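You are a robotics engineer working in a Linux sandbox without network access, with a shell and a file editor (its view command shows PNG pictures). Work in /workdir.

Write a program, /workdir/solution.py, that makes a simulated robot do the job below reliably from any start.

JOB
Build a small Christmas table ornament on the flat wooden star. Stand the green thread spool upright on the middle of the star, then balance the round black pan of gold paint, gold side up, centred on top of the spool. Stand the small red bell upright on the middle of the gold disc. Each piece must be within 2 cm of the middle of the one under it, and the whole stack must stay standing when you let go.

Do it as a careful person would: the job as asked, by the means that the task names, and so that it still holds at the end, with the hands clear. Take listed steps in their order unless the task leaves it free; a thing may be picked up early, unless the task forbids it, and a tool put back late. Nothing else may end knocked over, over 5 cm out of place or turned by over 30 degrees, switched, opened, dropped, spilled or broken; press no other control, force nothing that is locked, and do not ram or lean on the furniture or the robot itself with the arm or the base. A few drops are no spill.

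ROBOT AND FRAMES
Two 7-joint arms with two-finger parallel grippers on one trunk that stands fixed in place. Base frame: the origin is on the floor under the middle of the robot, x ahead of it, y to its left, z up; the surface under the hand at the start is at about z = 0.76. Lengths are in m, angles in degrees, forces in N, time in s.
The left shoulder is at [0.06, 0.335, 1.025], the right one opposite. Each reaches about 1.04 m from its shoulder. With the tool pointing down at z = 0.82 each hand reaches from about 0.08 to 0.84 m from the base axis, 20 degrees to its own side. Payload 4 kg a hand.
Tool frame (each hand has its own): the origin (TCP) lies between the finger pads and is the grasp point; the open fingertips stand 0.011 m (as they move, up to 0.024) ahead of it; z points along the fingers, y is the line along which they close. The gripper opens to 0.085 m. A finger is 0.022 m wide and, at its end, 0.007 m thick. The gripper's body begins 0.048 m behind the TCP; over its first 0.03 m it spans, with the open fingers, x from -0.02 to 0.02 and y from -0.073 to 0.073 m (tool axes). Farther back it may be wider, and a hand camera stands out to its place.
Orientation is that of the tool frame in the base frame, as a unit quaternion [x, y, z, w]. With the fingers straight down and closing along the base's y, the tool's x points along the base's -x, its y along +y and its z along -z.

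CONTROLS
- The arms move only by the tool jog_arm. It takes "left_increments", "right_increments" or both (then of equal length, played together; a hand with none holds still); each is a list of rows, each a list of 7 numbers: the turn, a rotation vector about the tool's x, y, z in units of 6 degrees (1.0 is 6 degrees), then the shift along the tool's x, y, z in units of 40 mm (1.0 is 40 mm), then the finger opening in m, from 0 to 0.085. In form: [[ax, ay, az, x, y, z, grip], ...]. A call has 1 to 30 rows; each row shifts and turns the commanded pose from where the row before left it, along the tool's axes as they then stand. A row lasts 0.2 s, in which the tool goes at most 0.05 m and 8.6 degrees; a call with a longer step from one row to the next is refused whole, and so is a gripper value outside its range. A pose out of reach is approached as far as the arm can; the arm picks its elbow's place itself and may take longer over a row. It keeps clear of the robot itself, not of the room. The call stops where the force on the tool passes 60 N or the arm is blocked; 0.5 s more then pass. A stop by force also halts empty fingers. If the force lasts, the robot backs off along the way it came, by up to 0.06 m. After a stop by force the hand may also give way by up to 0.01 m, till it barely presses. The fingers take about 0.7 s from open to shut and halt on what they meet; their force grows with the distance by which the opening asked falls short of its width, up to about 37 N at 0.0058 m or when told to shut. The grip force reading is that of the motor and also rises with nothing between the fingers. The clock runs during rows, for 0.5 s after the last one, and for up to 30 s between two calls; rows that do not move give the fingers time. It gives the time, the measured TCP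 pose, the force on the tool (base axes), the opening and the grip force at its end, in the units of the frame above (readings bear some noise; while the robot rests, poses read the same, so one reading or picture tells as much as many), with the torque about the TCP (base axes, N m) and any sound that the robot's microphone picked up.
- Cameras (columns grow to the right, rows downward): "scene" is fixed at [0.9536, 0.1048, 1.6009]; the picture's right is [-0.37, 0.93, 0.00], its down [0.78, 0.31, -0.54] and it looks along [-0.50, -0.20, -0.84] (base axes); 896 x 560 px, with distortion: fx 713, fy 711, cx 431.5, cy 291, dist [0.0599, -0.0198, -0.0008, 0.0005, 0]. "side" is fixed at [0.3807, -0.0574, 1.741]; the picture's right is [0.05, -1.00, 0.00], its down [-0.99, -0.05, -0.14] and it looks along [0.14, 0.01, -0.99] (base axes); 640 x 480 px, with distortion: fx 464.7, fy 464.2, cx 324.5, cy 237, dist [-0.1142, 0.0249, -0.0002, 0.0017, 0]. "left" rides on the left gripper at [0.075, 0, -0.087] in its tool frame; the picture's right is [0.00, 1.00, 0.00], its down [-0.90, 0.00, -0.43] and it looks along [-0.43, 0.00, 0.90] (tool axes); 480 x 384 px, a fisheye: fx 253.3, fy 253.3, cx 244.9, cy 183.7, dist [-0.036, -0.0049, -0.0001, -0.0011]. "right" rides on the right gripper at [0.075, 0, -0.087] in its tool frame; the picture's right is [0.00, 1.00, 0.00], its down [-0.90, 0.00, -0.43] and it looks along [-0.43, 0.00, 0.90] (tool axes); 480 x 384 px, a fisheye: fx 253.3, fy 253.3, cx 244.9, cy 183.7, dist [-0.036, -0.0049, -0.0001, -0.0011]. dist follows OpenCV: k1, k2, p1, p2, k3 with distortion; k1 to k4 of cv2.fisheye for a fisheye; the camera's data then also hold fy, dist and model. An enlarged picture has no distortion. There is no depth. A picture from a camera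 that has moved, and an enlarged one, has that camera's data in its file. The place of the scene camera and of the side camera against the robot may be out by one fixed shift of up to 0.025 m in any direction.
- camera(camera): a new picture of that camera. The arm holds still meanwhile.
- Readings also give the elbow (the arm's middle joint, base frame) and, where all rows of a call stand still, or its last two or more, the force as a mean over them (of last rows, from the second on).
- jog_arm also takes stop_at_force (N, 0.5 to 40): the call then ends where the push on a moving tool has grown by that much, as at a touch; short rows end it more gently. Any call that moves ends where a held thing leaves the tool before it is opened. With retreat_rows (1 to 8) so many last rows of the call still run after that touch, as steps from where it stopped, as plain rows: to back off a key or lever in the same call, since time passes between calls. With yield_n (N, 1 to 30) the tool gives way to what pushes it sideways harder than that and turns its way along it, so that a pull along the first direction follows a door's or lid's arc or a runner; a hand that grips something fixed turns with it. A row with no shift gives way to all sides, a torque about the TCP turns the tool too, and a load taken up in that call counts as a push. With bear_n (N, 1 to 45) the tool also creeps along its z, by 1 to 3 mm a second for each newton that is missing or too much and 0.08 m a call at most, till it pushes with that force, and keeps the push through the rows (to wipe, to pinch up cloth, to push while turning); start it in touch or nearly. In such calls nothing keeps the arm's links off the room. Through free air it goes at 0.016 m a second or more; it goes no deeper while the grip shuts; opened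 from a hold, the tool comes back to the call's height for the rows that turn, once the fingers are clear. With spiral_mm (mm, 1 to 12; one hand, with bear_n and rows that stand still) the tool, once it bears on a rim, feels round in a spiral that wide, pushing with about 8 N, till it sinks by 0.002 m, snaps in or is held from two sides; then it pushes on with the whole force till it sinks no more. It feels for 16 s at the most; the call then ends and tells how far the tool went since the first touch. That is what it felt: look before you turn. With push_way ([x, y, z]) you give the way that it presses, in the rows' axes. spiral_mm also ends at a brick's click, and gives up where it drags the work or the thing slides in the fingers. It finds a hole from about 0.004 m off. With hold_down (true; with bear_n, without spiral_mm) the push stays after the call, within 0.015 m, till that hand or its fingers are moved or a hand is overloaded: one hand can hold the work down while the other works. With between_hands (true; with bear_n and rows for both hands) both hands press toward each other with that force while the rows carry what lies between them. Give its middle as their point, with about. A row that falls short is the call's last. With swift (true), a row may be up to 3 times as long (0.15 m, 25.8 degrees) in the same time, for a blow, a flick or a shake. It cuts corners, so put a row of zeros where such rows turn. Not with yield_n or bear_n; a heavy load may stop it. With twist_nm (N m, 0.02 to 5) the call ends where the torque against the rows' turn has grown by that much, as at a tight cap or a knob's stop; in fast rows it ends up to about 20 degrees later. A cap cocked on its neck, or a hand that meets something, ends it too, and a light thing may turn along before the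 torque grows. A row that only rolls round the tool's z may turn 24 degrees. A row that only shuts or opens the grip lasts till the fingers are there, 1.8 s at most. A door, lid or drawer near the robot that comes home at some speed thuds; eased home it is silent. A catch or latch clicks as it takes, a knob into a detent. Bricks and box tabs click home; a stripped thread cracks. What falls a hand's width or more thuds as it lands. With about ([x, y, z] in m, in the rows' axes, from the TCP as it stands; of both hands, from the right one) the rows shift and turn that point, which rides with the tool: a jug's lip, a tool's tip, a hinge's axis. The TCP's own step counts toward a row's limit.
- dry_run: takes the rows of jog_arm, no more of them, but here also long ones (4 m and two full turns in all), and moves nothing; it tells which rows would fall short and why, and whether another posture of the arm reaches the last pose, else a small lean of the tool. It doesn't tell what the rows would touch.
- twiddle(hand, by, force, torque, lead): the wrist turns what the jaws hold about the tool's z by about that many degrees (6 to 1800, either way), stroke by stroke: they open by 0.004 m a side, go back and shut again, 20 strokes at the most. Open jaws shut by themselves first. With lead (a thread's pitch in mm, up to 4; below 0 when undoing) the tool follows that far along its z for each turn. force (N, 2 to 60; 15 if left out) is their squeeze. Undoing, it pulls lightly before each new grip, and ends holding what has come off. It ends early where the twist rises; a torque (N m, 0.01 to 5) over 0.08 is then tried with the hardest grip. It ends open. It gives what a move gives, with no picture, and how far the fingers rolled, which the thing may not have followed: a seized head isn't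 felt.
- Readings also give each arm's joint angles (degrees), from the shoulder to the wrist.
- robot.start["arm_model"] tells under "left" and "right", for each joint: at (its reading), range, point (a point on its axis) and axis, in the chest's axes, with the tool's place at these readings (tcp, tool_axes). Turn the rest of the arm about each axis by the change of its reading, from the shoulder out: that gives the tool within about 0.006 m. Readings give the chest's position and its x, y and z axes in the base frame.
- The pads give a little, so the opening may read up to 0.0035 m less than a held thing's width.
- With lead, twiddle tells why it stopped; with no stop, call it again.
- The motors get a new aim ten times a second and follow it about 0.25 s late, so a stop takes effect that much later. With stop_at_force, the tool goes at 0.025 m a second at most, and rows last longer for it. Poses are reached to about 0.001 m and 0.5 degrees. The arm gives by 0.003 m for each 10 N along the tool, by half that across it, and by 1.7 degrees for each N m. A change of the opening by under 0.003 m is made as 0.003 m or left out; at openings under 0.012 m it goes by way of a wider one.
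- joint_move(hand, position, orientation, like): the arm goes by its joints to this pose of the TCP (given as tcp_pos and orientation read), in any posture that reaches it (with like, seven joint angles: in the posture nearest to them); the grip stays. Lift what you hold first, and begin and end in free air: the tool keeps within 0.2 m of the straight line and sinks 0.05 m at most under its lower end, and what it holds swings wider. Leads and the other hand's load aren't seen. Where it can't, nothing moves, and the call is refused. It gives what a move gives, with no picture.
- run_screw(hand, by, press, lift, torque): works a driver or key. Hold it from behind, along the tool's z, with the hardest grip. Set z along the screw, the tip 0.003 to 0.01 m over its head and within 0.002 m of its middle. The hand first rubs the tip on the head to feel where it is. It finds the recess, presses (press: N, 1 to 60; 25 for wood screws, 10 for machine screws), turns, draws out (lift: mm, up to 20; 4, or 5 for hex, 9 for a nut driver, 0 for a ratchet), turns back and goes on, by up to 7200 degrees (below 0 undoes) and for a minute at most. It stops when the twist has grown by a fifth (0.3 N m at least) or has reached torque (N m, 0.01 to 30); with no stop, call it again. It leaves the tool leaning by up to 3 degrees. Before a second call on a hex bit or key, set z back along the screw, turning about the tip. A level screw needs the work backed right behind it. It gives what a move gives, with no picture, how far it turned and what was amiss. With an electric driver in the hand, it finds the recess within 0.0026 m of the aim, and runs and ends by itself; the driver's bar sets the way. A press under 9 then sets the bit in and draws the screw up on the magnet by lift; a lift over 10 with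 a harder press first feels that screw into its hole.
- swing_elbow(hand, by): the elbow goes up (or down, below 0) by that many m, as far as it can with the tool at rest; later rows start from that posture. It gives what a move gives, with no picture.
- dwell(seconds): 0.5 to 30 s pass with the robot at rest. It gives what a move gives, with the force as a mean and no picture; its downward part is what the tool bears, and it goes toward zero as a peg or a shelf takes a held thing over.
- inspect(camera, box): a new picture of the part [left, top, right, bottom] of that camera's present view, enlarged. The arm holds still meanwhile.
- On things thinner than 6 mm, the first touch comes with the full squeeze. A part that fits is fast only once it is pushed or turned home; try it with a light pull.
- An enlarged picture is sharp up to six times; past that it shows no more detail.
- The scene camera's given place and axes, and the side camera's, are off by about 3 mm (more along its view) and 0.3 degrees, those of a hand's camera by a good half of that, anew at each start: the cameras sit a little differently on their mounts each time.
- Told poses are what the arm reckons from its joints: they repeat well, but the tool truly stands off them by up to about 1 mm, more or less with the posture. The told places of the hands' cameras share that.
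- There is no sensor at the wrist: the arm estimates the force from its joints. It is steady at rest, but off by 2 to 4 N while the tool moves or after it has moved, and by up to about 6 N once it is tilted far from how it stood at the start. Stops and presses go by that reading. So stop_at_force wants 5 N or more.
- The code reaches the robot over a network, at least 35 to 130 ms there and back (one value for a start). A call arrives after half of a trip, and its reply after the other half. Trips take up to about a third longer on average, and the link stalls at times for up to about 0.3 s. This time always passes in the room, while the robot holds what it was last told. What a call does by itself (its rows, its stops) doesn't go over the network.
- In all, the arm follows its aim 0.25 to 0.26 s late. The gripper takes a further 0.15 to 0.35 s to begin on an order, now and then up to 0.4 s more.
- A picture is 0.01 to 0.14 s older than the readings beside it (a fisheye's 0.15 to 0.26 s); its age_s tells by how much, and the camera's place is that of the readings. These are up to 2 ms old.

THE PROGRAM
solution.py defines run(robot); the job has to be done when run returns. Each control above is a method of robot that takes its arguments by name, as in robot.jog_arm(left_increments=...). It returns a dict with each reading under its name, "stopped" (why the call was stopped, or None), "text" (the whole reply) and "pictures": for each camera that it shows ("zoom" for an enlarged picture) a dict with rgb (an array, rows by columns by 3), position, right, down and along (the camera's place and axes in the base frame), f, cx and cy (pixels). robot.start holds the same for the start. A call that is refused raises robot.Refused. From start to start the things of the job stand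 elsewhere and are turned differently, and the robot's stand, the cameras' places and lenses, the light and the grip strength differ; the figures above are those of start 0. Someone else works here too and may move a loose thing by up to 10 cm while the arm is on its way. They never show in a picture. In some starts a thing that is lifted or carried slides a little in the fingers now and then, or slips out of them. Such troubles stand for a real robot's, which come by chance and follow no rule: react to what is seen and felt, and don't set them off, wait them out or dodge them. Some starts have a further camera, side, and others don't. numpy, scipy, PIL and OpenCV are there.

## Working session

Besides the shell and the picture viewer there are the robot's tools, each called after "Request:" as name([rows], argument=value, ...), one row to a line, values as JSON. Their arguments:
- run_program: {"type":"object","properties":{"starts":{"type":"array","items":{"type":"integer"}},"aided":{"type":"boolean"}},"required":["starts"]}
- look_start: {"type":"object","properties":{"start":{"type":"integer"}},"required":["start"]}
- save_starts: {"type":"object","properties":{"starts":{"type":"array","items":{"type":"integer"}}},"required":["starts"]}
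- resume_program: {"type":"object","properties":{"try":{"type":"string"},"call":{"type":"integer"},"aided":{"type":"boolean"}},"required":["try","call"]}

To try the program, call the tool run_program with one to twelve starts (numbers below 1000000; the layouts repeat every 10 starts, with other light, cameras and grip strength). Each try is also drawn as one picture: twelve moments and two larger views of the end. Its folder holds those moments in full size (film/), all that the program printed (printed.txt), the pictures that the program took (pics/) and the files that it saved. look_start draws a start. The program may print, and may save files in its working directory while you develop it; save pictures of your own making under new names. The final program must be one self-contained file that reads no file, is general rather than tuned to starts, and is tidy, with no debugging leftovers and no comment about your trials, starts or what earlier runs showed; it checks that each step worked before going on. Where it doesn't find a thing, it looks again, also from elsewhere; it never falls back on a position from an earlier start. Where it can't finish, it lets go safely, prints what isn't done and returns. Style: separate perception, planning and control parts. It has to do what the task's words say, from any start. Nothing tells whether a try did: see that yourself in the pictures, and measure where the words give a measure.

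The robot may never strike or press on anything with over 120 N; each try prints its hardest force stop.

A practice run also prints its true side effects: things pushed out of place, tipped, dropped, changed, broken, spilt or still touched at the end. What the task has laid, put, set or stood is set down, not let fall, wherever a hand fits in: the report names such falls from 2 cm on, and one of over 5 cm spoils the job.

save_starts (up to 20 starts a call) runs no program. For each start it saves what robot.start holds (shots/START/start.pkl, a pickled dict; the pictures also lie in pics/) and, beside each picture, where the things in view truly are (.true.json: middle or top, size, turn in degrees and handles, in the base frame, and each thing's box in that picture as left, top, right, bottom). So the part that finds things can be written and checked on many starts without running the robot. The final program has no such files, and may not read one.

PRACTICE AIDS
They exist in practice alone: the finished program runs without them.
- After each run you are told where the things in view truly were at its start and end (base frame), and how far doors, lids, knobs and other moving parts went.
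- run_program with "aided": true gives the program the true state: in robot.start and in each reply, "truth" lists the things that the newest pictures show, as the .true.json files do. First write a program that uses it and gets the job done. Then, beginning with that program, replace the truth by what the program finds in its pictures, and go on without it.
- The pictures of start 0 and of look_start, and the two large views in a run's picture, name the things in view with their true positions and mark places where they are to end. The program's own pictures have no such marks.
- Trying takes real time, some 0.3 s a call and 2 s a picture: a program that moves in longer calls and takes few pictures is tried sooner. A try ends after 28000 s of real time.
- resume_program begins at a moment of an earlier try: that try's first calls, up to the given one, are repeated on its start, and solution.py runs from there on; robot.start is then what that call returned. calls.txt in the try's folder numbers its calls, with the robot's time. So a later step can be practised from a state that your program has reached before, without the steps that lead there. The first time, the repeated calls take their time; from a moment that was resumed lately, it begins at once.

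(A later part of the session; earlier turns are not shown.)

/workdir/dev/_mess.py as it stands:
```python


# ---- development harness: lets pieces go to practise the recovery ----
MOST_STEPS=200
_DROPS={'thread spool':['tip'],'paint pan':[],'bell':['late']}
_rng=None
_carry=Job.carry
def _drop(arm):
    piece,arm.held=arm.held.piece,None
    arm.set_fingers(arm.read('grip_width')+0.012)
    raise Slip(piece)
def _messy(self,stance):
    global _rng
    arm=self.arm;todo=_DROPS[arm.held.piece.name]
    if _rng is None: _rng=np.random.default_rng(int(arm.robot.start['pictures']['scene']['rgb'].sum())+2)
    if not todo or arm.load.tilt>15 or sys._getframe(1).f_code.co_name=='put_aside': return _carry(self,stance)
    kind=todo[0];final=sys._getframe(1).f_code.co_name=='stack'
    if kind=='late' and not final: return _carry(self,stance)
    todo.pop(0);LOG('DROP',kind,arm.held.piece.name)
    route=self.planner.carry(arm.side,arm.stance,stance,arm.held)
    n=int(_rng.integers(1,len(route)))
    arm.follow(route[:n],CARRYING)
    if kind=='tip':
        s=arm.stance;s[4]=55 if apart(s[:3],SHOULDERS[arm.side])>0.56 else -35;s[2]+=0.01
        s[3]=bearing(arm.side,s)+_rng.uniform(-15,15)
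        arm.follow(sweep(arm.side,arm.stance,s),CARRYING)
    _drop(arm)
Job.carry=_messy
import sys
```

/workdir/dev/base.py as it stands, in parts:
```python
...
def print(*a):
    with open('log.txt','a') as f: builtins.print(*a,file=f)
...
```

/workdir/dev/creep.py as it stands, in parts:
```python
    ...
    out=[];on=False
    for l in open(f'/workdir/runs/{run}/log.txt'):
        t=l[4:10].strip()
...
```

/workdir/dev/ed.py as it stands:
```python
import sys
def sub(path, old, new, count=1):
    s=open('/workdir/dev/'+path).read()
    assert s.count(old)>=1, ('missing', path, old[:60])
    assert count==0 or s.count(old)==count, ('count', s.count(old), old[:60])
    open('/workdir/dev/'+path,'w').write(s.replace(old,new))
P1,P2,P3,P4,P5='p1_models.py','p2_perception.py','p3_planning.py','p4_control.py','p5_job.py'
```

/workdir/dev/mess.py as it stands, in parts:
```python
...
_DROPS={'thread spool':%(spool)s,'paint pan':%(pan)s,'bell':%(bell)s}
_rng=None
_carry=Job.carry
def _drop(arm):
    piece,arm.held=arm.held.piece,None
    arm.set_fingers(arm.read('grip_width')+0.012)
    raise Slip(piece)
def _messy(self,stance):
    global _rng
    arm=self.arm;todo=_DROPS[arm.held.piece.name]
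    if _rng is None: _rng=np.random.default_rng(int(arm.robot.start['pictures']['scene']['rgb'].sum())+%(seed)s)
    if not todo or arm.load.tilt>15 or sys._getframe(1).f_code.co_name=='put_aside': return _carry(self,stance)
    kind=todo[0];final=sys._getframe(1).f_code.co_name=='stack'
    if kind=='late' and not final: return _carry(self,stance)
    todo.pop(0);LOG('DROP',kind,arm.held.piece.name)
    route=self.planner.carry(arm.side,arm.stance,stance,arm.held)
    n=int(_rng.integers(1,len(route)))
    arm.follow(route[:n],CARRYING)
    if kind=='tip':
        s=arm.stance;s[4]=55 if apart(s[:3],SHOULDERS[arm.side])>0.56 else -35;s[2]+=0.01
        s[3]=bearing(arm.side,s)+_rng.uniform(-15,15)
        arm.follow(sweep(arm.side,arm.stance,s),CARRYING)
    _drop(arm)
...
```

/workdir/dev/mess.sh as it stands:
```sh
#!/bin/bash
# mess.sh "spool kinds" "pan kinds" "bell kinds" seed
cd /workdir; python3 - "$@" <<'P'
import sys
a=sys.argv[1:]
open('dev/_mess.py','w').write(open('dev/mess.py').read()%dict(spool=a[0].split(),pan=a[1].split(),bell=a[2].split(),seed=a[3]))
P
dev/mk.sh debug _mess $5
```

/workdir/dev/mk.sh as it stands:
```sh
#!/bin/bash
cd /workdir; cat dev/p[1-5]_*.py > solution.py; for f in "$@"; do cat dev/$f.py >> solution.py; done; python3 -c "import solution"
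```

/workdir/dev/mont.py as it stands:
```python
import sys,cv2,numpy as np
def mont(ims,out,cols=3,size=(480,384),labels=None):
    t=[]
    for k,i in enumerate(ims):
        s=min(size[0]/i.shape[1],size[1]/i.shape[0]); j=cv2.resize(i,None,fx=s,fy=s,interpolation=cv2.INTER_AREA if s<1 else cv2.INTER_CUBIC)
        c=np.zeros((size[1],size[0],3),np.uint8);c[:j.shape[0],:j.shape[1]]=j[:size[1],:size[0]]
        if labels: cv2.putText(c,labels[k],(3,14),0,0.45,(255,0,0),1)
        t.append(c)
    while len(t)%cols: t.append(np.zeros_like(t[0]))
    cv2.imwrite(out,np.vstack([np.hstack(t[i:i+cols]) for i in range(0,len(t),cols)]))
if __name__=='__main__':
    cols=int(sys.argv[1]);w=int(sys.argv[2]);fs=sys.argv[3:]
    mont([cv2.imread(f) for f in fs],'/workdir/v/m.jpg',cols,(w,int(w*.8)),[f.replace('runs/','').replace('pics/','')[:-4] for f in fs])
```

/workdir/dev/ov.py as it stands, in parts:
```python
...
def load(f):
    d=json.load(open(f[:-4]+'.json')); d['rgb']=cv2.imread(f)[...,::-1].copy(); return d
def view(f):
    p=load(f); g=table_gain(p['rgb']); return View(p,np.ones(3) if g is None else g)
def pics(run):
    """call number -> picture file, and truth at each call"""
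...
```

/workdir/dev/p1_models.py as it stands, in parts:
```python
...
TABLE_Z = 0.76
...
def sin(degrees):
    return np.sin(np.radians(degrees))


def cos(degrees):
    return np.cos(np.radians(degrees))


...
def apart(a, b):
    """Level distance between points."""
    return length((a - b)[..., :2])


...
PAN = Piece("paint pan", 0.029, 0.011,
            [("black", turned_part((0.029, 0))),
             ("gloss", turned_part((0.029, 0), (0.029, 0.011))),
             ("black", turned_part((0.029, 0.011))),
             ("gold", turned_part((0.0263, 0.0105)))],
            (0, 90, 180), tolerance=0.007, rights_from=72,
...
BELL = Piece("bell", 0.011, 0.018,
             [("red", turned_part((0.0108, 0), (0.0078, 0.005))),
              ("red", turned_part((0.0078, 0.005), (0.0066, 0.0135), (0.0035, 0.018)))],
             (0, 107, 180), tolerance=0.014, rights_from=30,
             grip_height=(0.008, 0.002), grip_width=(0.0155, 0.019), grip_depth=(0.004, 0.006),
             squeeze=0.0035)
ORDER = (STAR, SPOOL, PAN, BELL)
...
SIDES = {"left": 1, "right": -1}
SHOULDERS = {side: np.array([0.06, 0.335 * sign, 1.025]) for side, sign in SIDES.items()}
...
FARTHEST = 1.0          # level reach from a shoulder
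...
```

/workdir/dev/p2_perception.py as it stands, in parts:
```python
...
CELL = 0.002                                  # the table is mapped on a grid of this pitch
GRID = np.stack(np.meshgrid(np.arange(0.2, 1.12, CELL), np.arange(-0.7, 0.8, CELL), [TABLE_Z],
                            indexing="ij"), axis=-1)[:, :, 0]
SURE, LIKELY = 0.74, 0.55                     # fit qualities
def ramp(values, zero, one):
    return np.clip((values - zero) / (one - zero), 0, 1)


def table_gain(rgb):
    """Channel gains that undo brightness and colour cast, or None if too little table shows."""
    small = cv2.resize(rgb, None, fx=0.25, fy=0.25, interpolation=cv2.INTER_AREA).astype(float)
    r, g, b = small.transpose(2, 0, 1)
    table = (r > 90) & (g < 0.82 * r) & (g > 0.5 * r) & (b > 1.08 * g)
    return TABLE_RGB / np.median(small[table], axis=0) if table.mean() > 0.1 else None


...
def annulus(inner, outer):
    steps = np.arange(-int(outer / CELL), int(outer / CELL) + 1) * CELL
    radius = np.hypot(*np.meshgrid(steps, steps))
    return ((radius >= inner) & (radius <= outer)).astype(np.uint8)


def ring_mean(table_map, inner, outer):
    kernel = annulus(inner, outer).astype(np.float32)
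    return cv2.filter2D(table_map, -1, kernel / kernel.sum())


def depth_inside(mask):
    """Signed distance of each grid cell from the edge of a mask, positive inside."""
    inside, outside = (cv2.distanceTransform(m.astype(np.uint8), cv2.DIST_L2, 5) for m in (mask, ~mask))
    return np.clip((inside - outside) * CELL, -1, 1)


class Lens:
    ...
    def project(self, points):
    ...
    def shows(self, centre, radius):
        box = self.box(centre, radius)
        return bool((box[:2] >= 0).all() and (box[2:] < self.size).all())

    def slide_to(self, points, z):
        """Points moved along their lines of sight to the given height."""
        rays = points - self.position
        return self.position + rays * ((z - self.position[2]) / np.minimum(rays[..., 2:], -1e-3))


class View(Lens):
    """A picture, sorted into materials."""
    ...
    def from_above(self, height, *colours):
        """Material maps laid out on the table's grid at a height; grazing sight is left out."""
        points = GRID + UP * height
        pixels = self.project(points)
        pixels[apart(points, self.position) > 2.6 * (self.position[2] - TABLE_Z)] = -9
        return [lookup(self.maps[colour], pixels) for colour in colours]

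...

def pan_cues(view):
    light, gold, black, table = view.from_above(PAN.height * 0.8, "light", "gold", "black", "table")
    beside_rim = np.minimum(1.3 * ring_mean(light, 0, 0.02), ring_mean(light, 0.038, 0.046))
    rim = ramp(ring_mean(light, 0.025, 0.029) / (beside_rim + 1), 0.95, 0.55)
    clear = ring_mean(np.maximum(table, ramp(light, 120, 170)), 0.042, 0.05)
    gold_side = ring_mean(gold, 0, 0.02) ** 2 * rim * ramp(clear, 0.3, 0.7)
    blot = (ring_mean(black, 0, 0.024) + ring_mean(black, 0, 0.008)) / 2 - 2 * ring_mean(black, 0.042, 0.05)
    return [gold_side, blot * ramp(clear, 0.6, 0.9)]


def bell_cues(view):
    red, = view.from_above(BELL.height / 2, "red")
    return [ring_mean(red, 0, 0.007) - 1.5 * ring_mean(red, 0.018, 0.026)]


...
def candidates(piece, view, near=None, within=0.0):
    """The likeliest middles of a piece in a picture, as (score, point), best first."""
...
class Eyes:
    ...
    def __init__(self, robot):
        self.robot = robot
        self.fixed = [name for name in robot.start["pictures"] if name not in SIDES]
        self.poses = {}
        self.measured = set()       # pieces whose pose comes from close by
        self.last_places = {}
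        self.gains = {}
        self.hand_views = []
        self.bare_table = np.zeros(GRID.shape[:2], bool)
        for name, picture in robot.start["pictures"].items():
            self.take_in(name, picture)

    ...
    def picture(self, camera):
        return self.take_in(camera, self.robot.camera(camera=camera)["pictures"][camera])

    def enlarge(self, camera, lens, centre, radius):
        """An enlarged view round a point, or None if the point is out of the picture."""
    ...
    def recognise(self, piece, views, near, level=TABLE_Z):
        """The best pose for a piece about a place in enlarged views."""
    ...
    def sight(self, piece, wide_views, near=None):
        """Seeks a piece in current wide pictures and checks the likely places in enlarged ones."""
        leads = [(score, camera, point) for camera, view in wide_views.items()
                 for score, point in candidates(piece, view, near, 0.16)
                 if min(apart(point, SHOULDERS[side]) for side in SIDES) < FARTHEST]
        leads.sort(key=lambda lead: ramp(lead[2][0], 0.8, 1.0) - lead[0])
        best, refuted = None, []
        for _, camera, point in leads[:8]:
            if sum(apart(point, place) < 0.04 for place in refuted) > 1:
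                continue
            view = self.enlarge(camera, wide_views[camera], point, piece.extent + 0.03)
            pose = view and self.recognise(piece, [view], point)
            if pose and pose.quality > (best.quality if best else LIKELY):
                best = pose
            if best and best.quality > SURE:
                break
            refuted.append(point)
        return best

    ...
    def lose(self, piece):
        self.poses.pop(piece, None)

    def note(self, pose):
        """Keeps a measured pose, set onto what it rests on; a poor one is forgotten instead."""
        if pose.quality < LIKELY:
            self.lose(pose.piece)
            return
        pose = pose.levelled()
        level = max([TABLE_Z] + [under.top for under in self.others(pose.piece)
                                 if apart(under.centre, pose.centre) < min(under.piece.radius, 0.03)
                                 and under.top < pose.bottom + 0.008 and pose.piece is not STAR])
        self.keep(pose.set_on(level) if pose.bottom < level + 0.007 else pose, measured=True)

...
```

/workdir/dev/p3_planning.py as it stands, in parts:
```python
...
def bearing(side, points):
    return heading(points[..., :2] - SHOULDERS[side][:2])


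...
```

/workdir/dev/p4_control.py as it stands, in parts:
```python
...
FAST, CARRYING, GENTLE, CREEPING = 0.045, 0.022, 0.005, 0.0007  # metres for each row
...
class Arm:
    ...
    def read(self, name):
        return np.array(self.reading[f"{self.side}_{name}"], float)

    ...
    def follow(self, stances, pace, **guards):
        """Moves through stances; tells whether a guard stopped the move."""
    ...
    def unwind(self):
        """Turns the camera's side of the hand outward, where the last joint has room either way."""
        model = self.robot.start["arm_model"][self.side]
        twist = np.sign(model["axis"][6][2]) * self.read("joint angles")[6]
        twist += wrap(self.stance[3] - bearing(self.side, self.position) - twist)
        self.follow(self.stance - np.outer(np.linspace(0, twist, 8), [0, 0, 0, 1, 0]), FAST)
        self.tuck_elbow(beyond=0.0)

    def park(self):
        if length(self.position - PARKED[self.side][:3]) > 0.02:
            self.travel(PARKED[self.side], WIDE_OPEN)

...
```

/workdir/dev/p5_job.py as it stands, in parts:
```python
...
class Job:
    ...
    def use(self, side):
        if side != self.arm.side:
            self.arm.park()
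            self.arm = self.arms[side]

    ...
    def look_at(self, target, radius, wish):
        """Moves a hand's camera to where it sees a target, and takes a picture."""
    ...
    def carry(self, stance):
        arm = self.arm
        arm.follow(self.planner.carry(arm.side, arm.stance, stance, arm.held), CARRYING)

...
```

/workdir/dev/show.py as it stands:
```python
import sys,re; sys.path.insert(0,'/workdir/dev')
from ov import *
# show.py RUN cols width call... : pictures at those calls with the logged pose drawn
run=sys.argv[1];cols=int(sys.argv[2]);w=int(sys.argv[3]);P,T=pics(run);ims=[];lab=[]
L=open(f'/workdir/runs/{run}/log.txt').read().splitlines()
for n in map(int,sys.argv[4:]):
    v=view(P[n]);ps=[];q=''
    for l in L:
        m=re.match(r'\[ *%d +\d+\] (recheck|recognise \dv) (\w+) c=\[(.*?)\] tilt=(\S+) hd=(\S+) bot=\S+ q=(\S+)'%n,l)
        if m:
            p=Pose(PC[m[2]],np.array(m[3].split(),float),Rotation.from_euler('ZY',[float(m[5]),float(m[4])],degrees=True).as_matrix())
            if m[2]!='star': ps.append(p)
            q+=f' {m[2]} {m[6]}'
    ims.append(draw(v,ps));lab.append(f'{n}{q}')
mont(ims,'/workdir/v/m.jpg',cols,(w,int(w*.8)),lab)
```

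View /workdir/v/m.jpg

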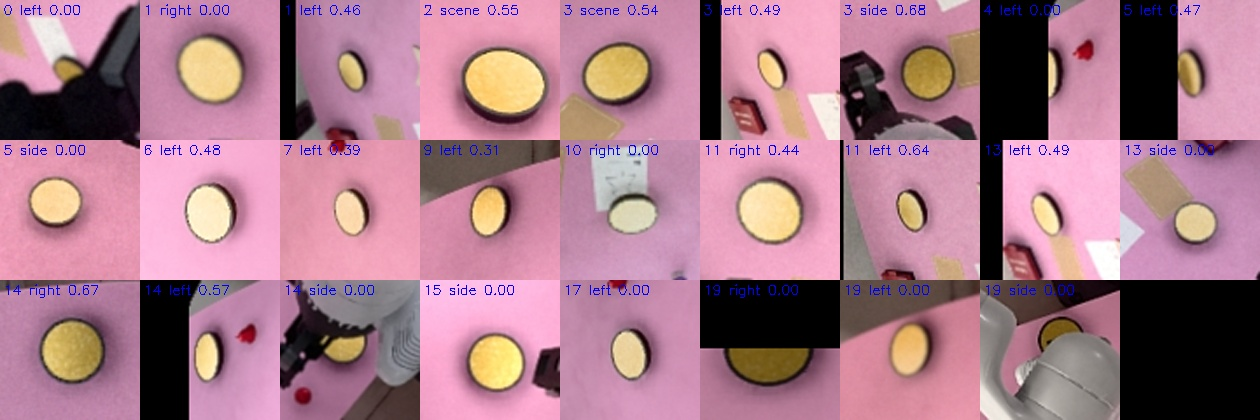

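```bash
cd /workdir; cat > dev/t6.py <<'E'
import sys; sys.path.insert(0,'/workdir/dev')
from ov import *
import pickle,os
if not os.path.exists('/tmp/panmaps.pkl'):
    D=[]
    def add(tag,v,tr):
        if not v.shows(tr,0.04): return
        D.append((tag,[m.astype(np.float16) for m in v.from_above(PAN.height*.8,"light","gold","black","table")],v.slide_to(tr,0.767)))
    for s in range(20):
        st=pickle.load(open(f'shots/{s}/start.pkl','rb'))
        for c,pic in st['pictures'].items():
            Tt={t['name']:t for t in json.load(open(f'shots/{s}/pics/000_{c}.true.json'))['things']}
            if 'gold paint pan' not in Tt: continue
            g=table_gain(pic['rgb']);add(f'{s}{c}',View(pic,g if g is not None else np.ones(3)),np.array(Tt['gold paint pan']['centre']))
    for run in sorted(os.listdir('runs')):
        if run[:3] in('009','011','013','014') :
            P,T=pics(run)
            for n in [n for n in P if 'zoom' not in P[n]][:7]:
                if 'pan' in T[n] and T[n]['pan'][1]<5: add(f'{run}:{n}{P[n][-9:-4]}',view(P[n]),T[n]['pan'][0])
    pickle.dump(D,open('/tmp/panmaps.pkl','wb'))
D=pickle.load(open('/tmp/panmaps.pkl','rb'))
def old(light,gold,black,table):
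    beside_rim = np.minimum(1.3 * ring_mean(light, 0, 0.02), ring_mean(light, 0.038, 0.046))
    rim = ramp(ring_mean(light, 0.025, 0.029) / (beside_rim + 1), 0.95, 0.55)
    clear = ring_mean(np.maximum(table, ramp(light, 120, 170)), 0.042, 0.05)
    return ring_mean(gold, 0, 0.02) ** 2 * rim * ramp(clear, 0.3, 0.7)
def new(light,gold,black,table):
    groove = ramp(light / (cv2.morphologyEx(light, cv2.MORPH_CLOSE, annulus(0, 0.01)) + 1), 0.9, 0.7)
    rim = ring_mean(cv2.dilate(groove, annulus(0, 0.002)), 0.026, 0.03)
    return (ring_mean(gold, 0, 0.021) ** 2 - ring_mean(gold, 0.034, 0.042)) * rim
def new2(light,gold,black,table):
    groove = ramp(light / (cv2.morphologyEx(light, cv2.MORPH_CLOSE, annulus(0, 0.01)) + 1), 0.9, 0.7)
    rim = ring_mean(cv2.dilate(groove, annulus(0, 0.002)), 0.026, 0.03)
    return (ring_mean(gold, 0, 0.021) ** 2 - ring_mean(gold, 0.034, 0.042)) * rim*ramp(ring_mean(table,0.04,0.07),0,0.2)
for f in (old,new,new2):
    R=[]
    for tag,m,tr in D:
        c=f(*[x.astype(np.float32) for x in m]);near=apart(GRID,tr)<.04
        far=np.where(~near&(GRID[...,0]<.95),c,0);i=np.unravel_index(far.argmax(),far.shape)
        R.append((c[near].max(),far.max(),tag,GRID[i][:2].round(2).tolist()))
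    g=np.array([r[:2] for r in R])
    print(f.__name__,len(R),'true',np.percentile(g[:,0],[2,5,10,25,50]).round(2),'false',np.percentile(g[:,1],[50,90,99,100]).round(2),[(r[2],round(float(r[0]),2),round(float(r[1]),2),r[3]) for r in R if r[1]>r[0] or r[0]<.4][:12])
E
python3 dev/t6.py
```

```text
old 175 true [0.   0.   0.04 0.48 1.  ] false [0.19 0.31 0.35 0.4 ] [('0left', 0.3, 0.23, [0.22, 0.35]), ('1right', 0.24, 0.21, [0.79, -0.38]), ('5side', 0.3, 0.28, [0.86, -0.33]), ('7left', 0.39, 0.26, [0.85, -0.33]), ('9left', 0.14, 0.33, [0.22, 0.34]), ('10right', 0.32, 0.23, [0.85, -0.33]), ('13side', 0.12, 0.22, [0.83, -0.32]), ('14side', 0.34, 0.26, [0.81, -0.28]), ('17left', 0.33, 0.3, [0.85, -0.33]), ('19left', 0.13, 0.23, [0.74, -0.33]), ('19side', 0.08, 0.27, [0.73, -0.31]), ('009_start2:18right', 0.02, 0.14, [0.84, -0.33])]
new 175 true [0.   0.02 0.15 0.73 0.99] false [0.21 0.29 0.4  0.47] [('0left', 0.12, 0.12, [0.45, 0.08]), ('19side', 0.08, 0.16, [0.2, 0.42]), ('009_start0:15_left', 0.36, 0.29, [0.85, -0.35]), ('009_start2:18right', 0.06, 0.4, [0.84, -0.33]), ('009_start5:19right', 0.04, 0.24, [0.84, -0.34]), ('009_start5:29right', 0.02, 0.24, [0.38, 0.18]), ('009_start5:39right', 0.17, 0.18, [0.73, -0.31]), ('009_start6:15right', 0.15, 0.14, [0.85, -0.33]), ('009_start8:19right', 0.29, 0.19, [0.79, -0.37]), ('009_start8:37right', 0.0, 0.2, [0.8, -0.38]), ('009_start9:18right', 0.0, 0.16, [0.28, 0.3]), ('011_start10:17right', 0.01, 0.19, [0.85, -0.33])]
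new2 175 true [0.   0.02 0.13 0.73 0.99] false [0.21 0.28 0.4  0.47] [('0left', 0.12, 0.12, [0.45, 0.08]), ('19side', 0.08, 0.09, [0.61, -0.14]), ('009_start0:15_left', 0.36, 0.29, [0.85, -0.35]), ('009_start2:18right', 0.06, 0.4, [0.84, -0.33]), ('009_start5:19right', 0.04, 0.24, [0.84, -0.34]), ('009_start5:29right', 0.02, 0.18, [0.39, 0.18]), ('009_start5:39right', 0.17, 0.18, [0.73, -0.31]), ('009_start6:15right', 0.15, 0.14, [0.85, -0.33]), ('009_start8:19right', 0.12, 0.19, [0.79, -0.37]), ('009_start8:37right', 0.0, 0.2, [0.8, -0.38]), ('009_start9:18right', 0.0, 0.15, [0.28, 0.3]), ('011_start10:17right', 0.01, 0.19, [0.85, -0.33])]
```

```bash
cd /workdir/dev; python3 - <<'E'
from ed import *
s=open(P2).read()
a=s.index('def pan_cues');b=s.index('def bell_cues')
s=s[:a]+'''def pan_cues(view):
    light, gold, black, table = view.from_above(PAN.height * 0.8, "light", "gold", "black", "table")
    dark_lines = ramp(light / (cv2.morphologyEx(light, cv2.MORPH_CLOSE, annulus(0, 0.01)) + 1), 0.9, 0.7)
    rim = ring_mean(cv2.dilate(dark_lines, annulus(0, 0.002)), 0.026, 0.03)
    gold_disc = ring_mean(gold, 0, 0.021) ** 2 - ring_mean(gold, 0.034, 0.042)
    black_disc = (ring_mean(black, 0, 0.024) + ring_mean(black, 0, 0.008)) / 2 - 2 * ring_mean(black, 0.042, 0.05)
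    free_standing = ramp(ring_mean(np.maximum(table, ramp(light, 120, 170)), 0.042, 0.05), 0.6, 0.9)
    return [gold_disc * rim, 0.75 * black_disc * free_standing]


'''+s[b:]
open(P2,'w').write(s)
E
cd ..; python3 dev/t_coarse.py $(seq 0 19) 2>&1 | grep pan | cut -c1-250
cat > dev/phantom.py <<'E'


def _phantom(robot):
    job=Job(robot)
    for arm in job.arms.values(): arm.unwind(); arm.park()
    def test(cams):
        for cam in cams:
            wide=job.eyes.picture(cam)
            for piece in ORDER:
                tr=np.array(_S['truth'][piece.name.split()[-1]]['centre'])
                for sc,pt in candidates(piece,wide):
                    if apart(pt,tr)<.06 or min(apart(pt,SHOULDERS[s]) for s in SIDES)>FARTHEST: continue
                    v=job.eyes.enlarge(cam,wide,pt,piece.extent+.03)
                    if v: job.eyes.recognise(piece,[v],pt)
    test(job.eyes.fixed)
    rng=np.random.default_rng(int(robot.start['pictures']['scene']['rgb'].sum()))
    for k in range(2):
        place=np.array([rng.choice([.48,.78,.78]),rng.choice([-.33,-.1,.1,.35]),TABLE_Z]);job.use('left' if place[1]>0 else 'right')
        job.look_at(place,.06,slanted);test([job.arm.side])
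    test(['scene'])
_run=_phantom
E
dev/mk.sh debug phantom
```

```text
paint pan ('scene',) true [0.69 0.87 1.   1.  ] false [0.32 0.42 0.64] wrong first 0 20 []
paint pan ('side',) true [0.  0.6 1.  1. ] false [0.48 0.57 0.58] wrong first 1 20 [(19, 0.0, 0.58, (0.41, 0.25))]
paint pan ('left', 'right') true [0.   0.43 0.91 1.  ] false [0.41 0.47 0.52] wrong first 5 40 []
```

Request:
run_program(starts=[3,15,12], aided=true)

```text
start 3: the program ran to its end; ended at 46 s after 45 calls; force stops 0; side effects: none; picture: runs/016_start3/film.png
truly, at the start (base frame, m): thread spool middle [0.793, 0.067, 0.781], turned 163.0 degrees; wooden star middle [0.705, -0.148, 0.763], turned -85.0 degrees; gold paint pan middle [0.638, -0.3, 0.765], turned -128.0 degrees; bell ornament middle [0.424, 0.024, 0.769], turned -38.0 degrees; gift tag middle [0.715, -0.305, 0.76], its own corners [[0.674, -0.27, 0.76], [0.667, -0.329, 0.76], [0.756, -0.34, 0.76], [0.763, -0.281, 0.76]], 100% lying open; gift tag middle [0.72, -0.21, 0.76], its own corners [[0.673, -0.184, 0.76], [0.678, -0.244, 0.76], [0.767, -0.236, 0.76], [0.762, -0.176, 0.76]], 100% lying open; ink pad lid middle [0.724, -0.43, 0.777], turned to -0.0 degrees (shut 0.0, open 150.0); ink pad middle [0.725, -0.43, 0.767], turned -90.0 degrees; paper burnisher middle [0.752, -0.085, 0.763], turned -4.0 degrees; star stamp middle [0.84, -0.33, 0.79], turned -98.0 degrees; striped card middle [0.825, 0.255, 0.76], its own corners [[0.675, 0.364, 0.76], [0.673, 0.15, 0.76], [0.97, 0.146, 0.76], [0.972, 0.361, 0.76]], 100% lying open; creasing pen middle [0.76, -0.024, 0.765], turned 6.0 degrees; bonbon charm middle [0.754, 0.44, 0.763], turned -117.0 degrees
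truly, at the end (base frame, m): thread spool middle [0.793, 0.067, 0.781], turned 163.0 degrees; wooden star middle [0.705, -0.148, 0.763], turned -85.0 degrees; gold paint pan middle [0.638, -0.3, 0.765], turned -128.0 degrees; bell ornament middle [0.424, 0.024, 0.769], turned -38.0 degrees; bonbon charm middle [0.754, 0.44, 0.763], turned -117.0 degrees; striped card middle [0.825, 0.255, 0.76], its own corners [[0.675, 0.364, 0.76], [0.673, 0.15, 0.76], [0.97, 0.146, 0.76], [0.972, 0.361, 0.76]], 100% lying open; ruler middle [0.864, 0.245, 0.761], turned -91.0 degrees; graphite pencil middle [0.907, 0.287, 0.764], turned 106.0 degrees; creasing pen middle [0.76, -0.024, 0.765], turned 6.0 degrees; red paper middle [0.76, 0.65, 0.76], its own corners [[0.68, 0.72, 0.76], [0.69, 0.57, 0.76], [0.84, 0.58, 0.76], [0.83, 0.73, 0.76]], 100% lying open; starfish charm middle [0.94, 0.086, 0.764], turned -90.0 degrees; paper burnisher middle [0.752, -0.085, 0.763], turned -4.0 degrees; ribbon middle [1.026, 0.245, 0.761], its own corners [[1.005, 0.408, 0.764], [1.016, 0.083, 0.762], [1.034, 0.082, 0.762], [1.022, 0.407, 0.761]], 100% lying open; navy pencil middle [0.978, 0.506, 0.763], turned -151.0 degrees; bonbon charm middle [0.943, 0.04, 0.763], turned -144.0 degrees
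truly, parts that move: ink pad lid turns from 0 (shut) to 150 (open) degrees: -0 at the start, -0 to -0 on the way, -0 at the end

start 15: the program ran to its end; ended at 55 s after 52 calls; force stops 0; side effects: none; picture: runs/016_start15/film.png
truly, at the start (base frame, m): thread spool middle [0.645, 0.008, 0.781], turned 46.0 degrees; wooden star middle [0.661, -0.175, 0.763], turned -68.0 degrees; gold paint pan middle [0.54, -0.338, 0.765], turned 150.0 degrees; bell ornament middle [0.511, 0.007, 0.769], turned 22.0 degrees; ink pad lid middle [0.724, -0.43, 0.777], turned to -0.0 degrees (shut 0.0, open 150.0); ink pad middle [0.725, -0.43, 0.767], turned -90.0 degrees; gift tag middle [0.715, -0.305, 0.76], its own corners [[0.674, -0.27, 0.76], [0.667, -0.329, 0.76], [0.756, -0.34, 0.76], [0.763, -0.281, 0.76]], 100% lying open; creasing pen middle [0.76, -0.024, 0.765], turned 6.0 degrees; gift tag middle [0.72, -0.21, 0.76], its own corners [[0.673, -0.184, 0.76], [0.678, -0.244, 0.76], [0.767, -0.236, 0.76], [0.762, -0.176, 0.76]], 100% lying open; striped card middle [0.825, 0.255, 0.76], its own corners [[0.675, 0.364, 0.76], [0.673, 0.15, 0.76], [0.97, 0.146, 0.76], [0.972, 0.361, 0.76]], 100% lying open; paper burnisher middle [0.752, -0.085, 0.763], turned -4.0 degrees; star stamp middle [0.84, -0.33, 0.79], turned -98.0 degrees; ruler middle [0.864, 0.245, 0.761], turned -91.0 degrees; bonbon charm middle [0.754, 0.44, 0.763], turned -117.0 degrees
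truly, at the end (base frame, m): thread spool middle [0.645, 0.008, 0.781], turned 46.0 degrees; wooden star middle [0.661, -0.175, 0.763], turned -68.0 degrees; gold paint pan middle [0.54, -0.338, 0.765], turned 150.0 degrees; bell ornament middle [0.511, 0.007, 0.769], turned 22.0 degrees; gift tag middle [0.72, -0.21, 0.76], its own corners [[0.673, -0.184, 0.76], [0.678, -0.244, 0.76], [0.767, -0.236, 0.76], [0.762, -0.176, 0.76]], 100% lying open; gift tag middle [0.715, -0.305, 0.76], its own corners [[0.674, -0.27, 0.76], [0.667, -0.329, 0.76], [0.756, -0.34, 0.76], [0.763, -0.281, 0.76]], 100% lying open; paper burnisher middle [0.752, -0.085, 0.763], turned -4.0 degrees; creasing pen middle [0.76, -0.024, 0.765], turned 6.0 degrees; star stamp middle [0.84, -0.33, 0.79], turned -98.0 degrees; ink pad lid middle [0.724, -0.43, 0.777], turned to -0.0 degrees (shut 0.0, open 150.0); ink pad middle [0.725, -0.43, 0.767], turned -90.0 degrees; glue stick cap middle [0.9, -0.12, 0.831], turned -90.0 degrees; glue stick middle [0.9, -0.12, 0.797], turned -90.0 degrees; eraser middle [0.885, -0.035, 0.765], turned -70.0 degrees; wrapped sweet middle [0.985, -0.145, 0.766], turned -105.0 degrees; wrapped sweet middle [0.995, -0.205, 0.766], turned -15.0 degrees
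truly, parts that move: ink pad lid turns from 0 (shut) to 150 (open) degrees: -0 at the start, -0 to -0 on the way, -0 at the end

start 12: the program ran to its end; ended at 52 s after 51 calls; force stops 0; side effects: none; picture: runs/016_start12/film.png
truly, at the start (base frame, m): thread spool middle [0.651, 0.161, 0.781], turned 166.0 degrees; wooden star middle [0.525, -0.031, 0.762], turned 62.0 degrees; gold paint pan middle [0.578, 0.094, 0.765], turned 114.0 degrees; bell ornament middle [0.601, -0.222, 0.769], turned -169.0 degrees; gift tag middle [0.72, -0.21, 0.76], its own corners [[0.673, -0.184, 0.76], [0.678, -0.244, 0.76], [0.767, -0.236, 0.76], [0.762, -0.176, 0.76]], 100% lying open; gift tag middle [0.715, -0.305, 0.76], its own corners [[0.674, -0.27, 0.76], [0.667, -0.329, 0.76], [0.756, -0.34, 0.76], [0.763, -0.281, 0.76]], 100% lying open; paper burnisher middle [0.752, -0.085, 0.763], turned -4.0 degrees; ink pad lid middle [0.724, -0.43, 0.777], turned to -0.0 degrees (shut 0.0, open 150.0); ink pad middle [0.725, -0.43, 0.767], turned -90.0 degrees; striped card middle [0.825, 0.254, 0.76], its own corners [[0.675, 0.364, 0.76], [0.673, 0.15, 0.76], [0.97, 0.146, 0.76], [0.972, 0.361, 0.76]], 100% lying open; creasing pen middle [0.76, -0.024, 0.765], turned 6.0 degrees; bonbon charm middle [0.754, 0.44, 0.763], turned -117.0 degrees; star stamp middle [0.84, -0.33, 0.79], turned -98.0 degrees; ruler middle [0.864, 0.245, 0.761], turned -91.0 degrees
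truly, at the end (base frame, m): thread spool middle [0.651, 0.161, 0.781], turned 166.0 degrees; wooden star middle [0.525, -0.031, 0.762], turned 62.0 degrees; gold paint pan middle [0.578, 0.094, 0.765], turned 114.0 degrees; bell ornament middle [0.601, -0.222, 0.769], turned -169.0 degrees; striped card middle [0.825, 0.254, 0.76], its own corners [[0.675, 0.364, 0.76], [0.673, 0.15, 0.76], [0.97, 0.146, 0.76], [0.972, 0.361, 0.76]], 100% lying open; ruler middle [0.864, 0.245, 0.761], turned -91.0 degrees; creasing pen middle [0.76, -0.024, 0.765], turned 6.0 degrees; bonbon charm middle [0.754, 0.44, 0.763], turned -117.0 degrees; graphite pencil middle [0.907, 0.287, 0.764], turned 106.0 degrees; paper burnisher middle [0.752, -0.085, 0.763], turned -4.0 degrees; starfish charm middle [0.94, 0.086, 0.764], turned -90.0 degrees; eraser middle [0.885, -0.035, 0.765], turned -70.0 degrees; bonbon charm middle [0.943, 0.04, 0.763], turned -144.0 degrees; glue stick cap middle [0.9, -0.12, 0.831], turned -90.0 degrees; ribbon middle [1.026, 0.245, 0.761], its own corners [[1.005, 0.408, 0.764], [1.016, 0.083, 0.762], [1.034, 0.082, 0.762], [1.022, 0.407, 0.761]], 100% lying open; glue stick middle [0.9, -0.12, 0.797], turned -90.0 degrees
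truly, parts that move: ink pad lid turns from 0 (shut) to 150 (open) degrees: -0 at the start, -0 to -0 on the way, -0 at the end
```

```bash
cd /workdir; for p in star spool pan bell; do grep "recognise 1v $p" runs/016*/log.txt | sed -E 's/runs\///; s/\/log.txt//; s/ +/ /g; s/ err=.*//' | awk -F'q=' '{print $2, $1}' | sort -rn | head -5; done
```

```text
0.31 016_start12:[ 35 37] recognise 1v star c=[ 0.709 -0.2838 0.7669] tilt=1 hd=167 bot=0.7640 
0.30 016_start15:[ 24 29] recognise 1v star c=[ 0.7147 -0.2852 0.7653] tilt=1 hd=158 bot=0.7623 
0.26 016_start15:[ 10 15] recognise 1v star c=[ 0.3796 -0.0057 0.763 ] tilt=0 hd=173 bot=0.7604 
0.25 016_start15:[ 47 42] recognise 1v star c=[ 0.7289 -0.3064 0.7642] tilt=1 hd=93 bot=0.7610 
0.25 016_start15:[ 37 42] recognise 1v star c=[ 0.7288 -0.308 0.766 ] tilt=1 hd=64 bot=0.7631 
0.16 016_start15:[ 15 15] recognise 1v spool c=[ 0.9755 -0.1523 0.7811] tilt=1 hd=119 bot=0.7594 
0.09 016_start15:[ 38 42] recognise 1v spool c=[ 0.9748 -0.1391 0.7673] tilt=87 hd=92 bot=0.7521 
0.09 016_start15:[ 26 29] recognise 1v spool c=[ 0.9835 -0.1418 0.7664] tilt=87 hd=24 bot=0.7514 
0.09 016_start12:[ 36 37] recognise 1v spool c=[ 0.9814 -0.1455 0.7664] tilt=85 hd=24 bot=0.7508 
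0.09 016_start12:[ 25 29] recognise 1v spool c=[ 0.9599 -0.1257 0.7713] tilt=93 hd=-114 bot=0.7564 
0.78 016_start3:[ 24 27] recognise 1v pan c=[0.4864 0.2242 0.7883] tilt=98 hd=101 bot=0.7589 
0.76 016_start3:[ 25 27] recognise 1v pan c=[0.4968 0.0173 0.7876] tilt=97 hd=-95 bot=0.7581 
0.76 016_start15:[ 41 42] recognise 1v pan c=[ 0.6243 -0.0897 0.7853] tilt=97 hd=101 bot=0.7559 
0.75 016_start12:[ 28 29] recognise 1v pan c=[0.5485 0.1998 0.7804] tilt=98 hd=-95 bot=0.7510 
0.75 016_start12:[ 27 29] recognise 1v pan c=[0.5653 0.3919 0.7806] tilt=98 hd=84 bot=0.7512 
0.60 016_start15:[ 44 42] recognise 1v bell c=[ 0.7101 -0.4688 0.7704] tilt=110 hd=-102 bot=0.7627 
0.60 016_start15:[ 43 42] recognise 1v bell c=[ 0.7089 -0.4664 0.7726] tilt=110 hd=-101 bot=0.7649 
0.56 016_start3:[ 43 33] recognise 1v bell c=[ 0.7171 -0.4745 0.7686] tilt=118 hd=-60 bot=0.7607 
0.56 016_start3:[ 11 14] recognise 1v bell c=[ 0.7167 -0.4752 0.7678] tilt=118 hd=-61 bot=0.7598 
0.55 016_start3:[ 45 33] recognise 1v bell c=[ 0.7664 -0.4273 0.8298] tilt=122 hd=-75 bot=0.8219 
```

```bash
cd /workdir; python3 dev/show.py 016_start3 4 300 24 25 43 45; cp v/m.jpg v/a.jpg; python3 dev/show.py 016_start15 4 300 41 44 43 40; python3 -c "
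import cv2,numpy as np
cv2.imwrite('v/m.jpg',np.vstack([cv2.imread('v/a.jpg'),cv2.imread('v/m.jpg')]))"; grep -h "recognise 1v pan" runs/016*/log.txt | sed -E 's/.*tilt=([0-9]+).*q=([0-9.]+).*/\2@\1/' | sort -rn | tr '\n' ' '; echo;  grep -h "recognise 1v bell" runs/016*/log.txt | sed -E 's/.*tilt=([0-9]+).*q=([0-9.]+).*/\2@\1/' | sort -rn | tr '\n' ' '
```

```text
0.78@98 0.76@97 0.76@97 0.75@98 0.75@98 0.62@90 0.58@123 0.53@177 0.43@147 0.42@54 0.38@97 0.38@54 0.37@131 0.36@60 0.36@159 0.36@135 0.32@153 0.32@149 0.31@159 0.31@153 0.30@150 0.29@153 0.28@152 0.27@125 0.25@145 0.24@145 0.23@144 0.23@144 0.21@140 0.16@60 0.10@172 0.07@178 0.02@2 
0.60@110 0.60@110 0.56@118 0.56@118 0.55@122 0.54@177 0.54@123 0.54@104 0.53@110 0.53@110 0.53@105 0.53@103 0.52@110 0.49@110 0.48@115 0.43@97 0.43@117 0.40@101 0.35@106 0.34@107 0.34@106 0.33@0 0.33@0 0.30@109 0.29@164 0.29@158 0.28@109 0.28@106 0.28@106 0.28@103 0.27@98 0.27@122 0.27@106 0.27@103 0.26@107 0.26@106 0.26@104 
```

View /workdir/v/m.jpg

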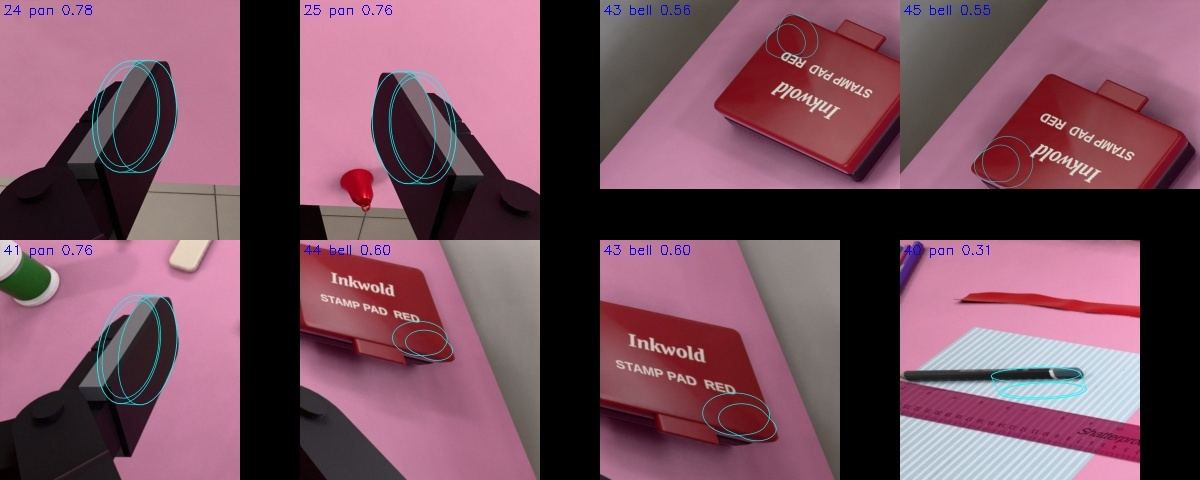

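```bash
cd /workdir/dev; python3 - <<'E'
from ed import *
sub(P2,'''def depth_inside(mask):''','''def small_blobs(table_map, most_area):
    """The map without those patches that are too large to be the piece sought."""
    _, patches, stats, _ = cv2.connectedComponentsWithStats((table_map > 0.3).astype(np.uint8))
    return table_map * (stats[patches, cv2.CC_STAT_AREA] * CELL ** 2 < most_area)


def depth_inside(mask):''')
sub(P2,"""    black_disc = (ring_mean(black, 0, 0.024) + ring_mean(black, 0, 0.008)) / 2 - 2 * ring_mean(black, 0.042, 0.05)
    free_standing = ramp(ring_mean(np.maximum(table, ramp(light, 120, 170)), 0.042, 0.05), 0.6, 0.9)
    return [gold_disc * rim, 0.75 * black_disc * free_standing]
""","""    black = small_blobs(black, 0.008)
    return [gold_disc * rim, 0.5 * ring_mean(black, 0, 0.024) + 0.3 * ring_mean(black, 0, 0.008)]
""")
sub(P2,"""    red, = view.from_above(BELL.height / 2, "red")
    return [ring_mean(red, 0, 0.007) - 1.5""","""    red, = view.from_above(BELL.height / 2, "red")
    return [ring_mean(small_blobs(red, 0.0015), 0, 0.007) - 1.5""")
sub(P2,"""        self.last_places = {}
""","""        self.last_places = {}
        self.false_leads = {piece: [] for piece in ORDER}
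""")
sub(P2,"""                 if min(apart(point, SHOULDERS[side]) for side in SIDES) < FARTHEST]
""","""                 if min(apart(point, SHOULDERS[side]) for side in SIDES) < FARTHEST
                 and sum(apart(point, place) < 0.04 for place in self.false_leads[piece]) < 3]
""")
sub(P2,"""        if pose.quality < LIKELY:
            self.lose(pose.piece)
            return
""","""        if pose.quality < LIKELY:
            if pose.piece in self.poses:
                self.false_leads[pose.piece].append(self.poses.pop(pose.piece).centre)
            return
""")
E
cd ..; cat > dev/t7.py <<'E'
import sys; sys.path.insert(0,'/workdir/dev')
from ov import *
R={PAN:[],BELL:[]}
for run in sys.argv[1:]:
    P,T=pics(run)
    for n in [n for n in P if 'zoom' not in P[n]][:12]:
        v=view(P[n])
        for p in R:
            tr=T[n][p.name.split()[-1]][0]
            for s,pt in candidates(p,v):
                if apart(pt,v.slide_to(tr,pt[2]))>.05 and min(apart(pt,SHOULDERS[k]) for k in SIDES)<1: R[p].append((round(float(s),2),run[4:],n,P[n][-9:-4],pt[:2].round(2).tolist()))
for p,r in R.items(): print(p.name,len(r),sorted(r,reverse=True)[:14])
E
python3 dev/t7.py 016_start3 016_start15 016_start12 014_start3; python3 dev/t_coarse.py $(seq 0 19) 2>&1 | grep -E "pan|bell" | cut -c1-250
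```

```text
paint pan 57 [(0.8, 'start3', 32, '_side', [0.5, 0.14]), (0.8, 'start3', 22, '_left', [0.75, 0.43]), (0.8, 'start3', 22, '_left', [0.75, 0.43]), (0.8, 'start3', 22, '_left', [0.75, 0.42]), (0.8, 'start3', 22, '_left', [0.74, 0.44]), (0.8, 'start3', 21, '_left', [0.75, 0.42]), (0.8, 'start3', 21, '_left', [0.74, 0.44]), (0.8, 'start3', 21, '_left', [0.74, 0.44]), (0.8, 'start3', 21, '_left', [0.74, 0.43]), (0.65, 'start3', 33, '_left', [0.9, 0.27]), (0.64, 'start3', 36, '_left', [0.9, 0.29]), (0.64, 'start15', 36, 'right', [0.89, 0.3]), (0.63, 'start15', 35, 'right', [0.89, 0.3]), (0.61, 'start15', 14, '_side', [0.3, 0.43])]
bell 50 [(0.9, 'start3', 63, 'right', [1.03, -0.15]), (0.9, 'start3', 19, '_left', [1.04, -0.14]), (0.89, 'start3', 36, '_left', [1.04, -0.14]), (0.88, 'start12', 33, '_left', [0.83, 0.57]), (0.86, 'start3', 40, '_left', [1.03, -0.15]), (0.86, 'start12', 34, '_left', [0.82, 0.57]), (0.85, 'start3', 16, '_left', [0.75, -0.41]), (0.85, 'start15', 35, 'right', [1.03, -0.15]), (0.84, 'start15', 36, 'right', [1.03, -0.15]), (0.79, 'start3', 33, '_left', [1.04, -0.15]), (0.77, 'start15', 22, '_left', [0.82, 0.57]), (0.74, 'start15', 23, '_left', [0.82, 0.57]), (0.74, 'start12', 16, '_side', [1.02, -0.14]), (0.73, 'start12', 16, '_side', [0.68, 0.57])]
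paint pan ('scene',) true [0.69 0.87 1.   1.  ] false [0.35 0.63 0.77] wrong first 0 20 []
paint pan ('side',) true [0.  0.6 1.  1. ] false [0.53 0.74 0.79] wrong first 3 20 [(13, 0.6, 0.74, (1.12, -0.04)), (14, 0.59, 0.79, (1.12, 0.01)), (19, 0.0, 0.61, (0.2, -0.7))]
paint pan ('left', 'right') true [0.   0.32 0.91 1.  ] false [0.56 0.8  0.8 ] wrong first 11 40 []
bell ('scene',) true [1. 1. 1. 1.] false [0.13 0.74 0.83] wrong first 0 20 []
bell ('side',) true [0.99 1.   1.   1.  ] false [0.76 0.92 0.96] wrong first 0 20 []
bell ('left', 'right') true [0.96 0.97 1.   1.  ] false [0.69 0.84 0.88] wrong first 0 40 []
```

```bash
cd /workdir; cat > /tmp/a.py <<'E'
import sys; sys.path.insert(0,'/workdir/dev')
from ov import *
ims=[]
for run,n in(('016_start3',22),('016_start3',32),('016_start3',16),('016_start15',35)):
    P,T=pics(run)
    if run=='016_start3' and n in (32,16): P,T=pics('014_start3')
    v=view(P[n]);im=v.picture['rgb'][...,::-1].copy()
    for p,c in((PAN,(0,255,0)),(BELL,(255,255,0))):
        for s,pt in candidates(p,v): cv2.circle(im,tuple(v.project(pt).astype(int).tolist()),8,c,2)
    ims.append(im)
mont(ims,'v/m.jpg',4,(340,272))
E
python3 /tmp/a.py
```

```text
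(no output)
```

View /workdir/v/m.jpg

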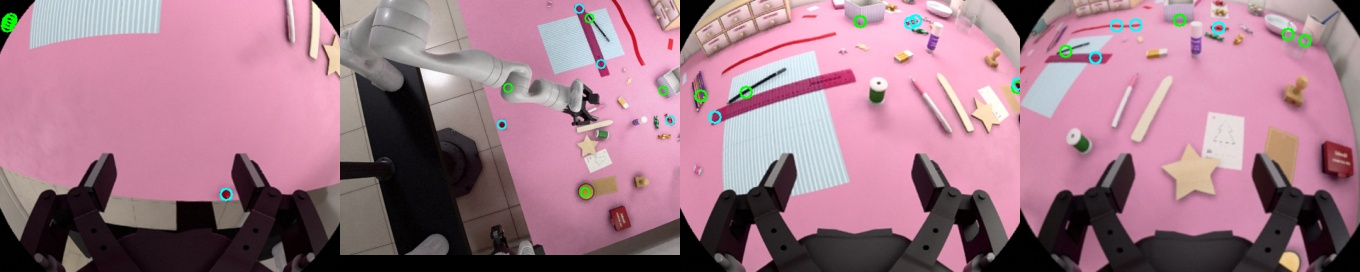

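```bash
cd /workdir/dev; python3 - <<'E'
from ed import *
sub(P2,"""    return [gold_disc * rim, 0.5 * ring_mean(black, 0, 0.024) + 0.3 * ring_mean(black, 0, 0.008)]
""","""    black_disc = 0.5 * ring_mean(black, 0, 0.024) + 0.3 * ring_mean(black, 0, 0.008)
    free_standing = ramp(ring_mean(np.maximum(table, ramp(light, 120, 170)), 0.042, 0.05), 0.5, 0.85)
    return [gold_disc * rim, black_disc * free_standing]
""")
sub('mess.py',"""    _drop(arm)
Job.carry""","""    if kind=='flip':
        s=arm.stance;s[4]=68;s[2]=0.83;b=bearing(arm.side,s);s[3]=b
        s[:2]=SHOULDERS[arm.side][:2]+0.6*np.array([cos(b),sin(b)])
        arm.follow(self.planner.carry(arm.side,arm.stance,s,arm.held),CARRYING)
    _drop(arm)
_lean_cost=lean_cost
def lean_cost(piece,lean):
    if _DROPS[piece.name][:1]==['flip']: return ((lean+45)/4.)**2
    return _lean_cost(piece,lean)
Job.carry""")
sub('mess.py',"    n=int(_rng.integers(1,len(route)))","    n=1 if kind=='flip' else int(_rng.integers(1,len(route)))")
sub('mess.py',"arm.load.tilt>15 or sys._getframe(1).f_code.co_name=='put_aside'","arm.load.tilt>15 or (sys._getframe(1).f_code.co_name=='put_aside' and todo[0]!='flip')")
E
cd ..; dev/mess.sh "" "flip" "" 3
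```

```text
(no output)
```

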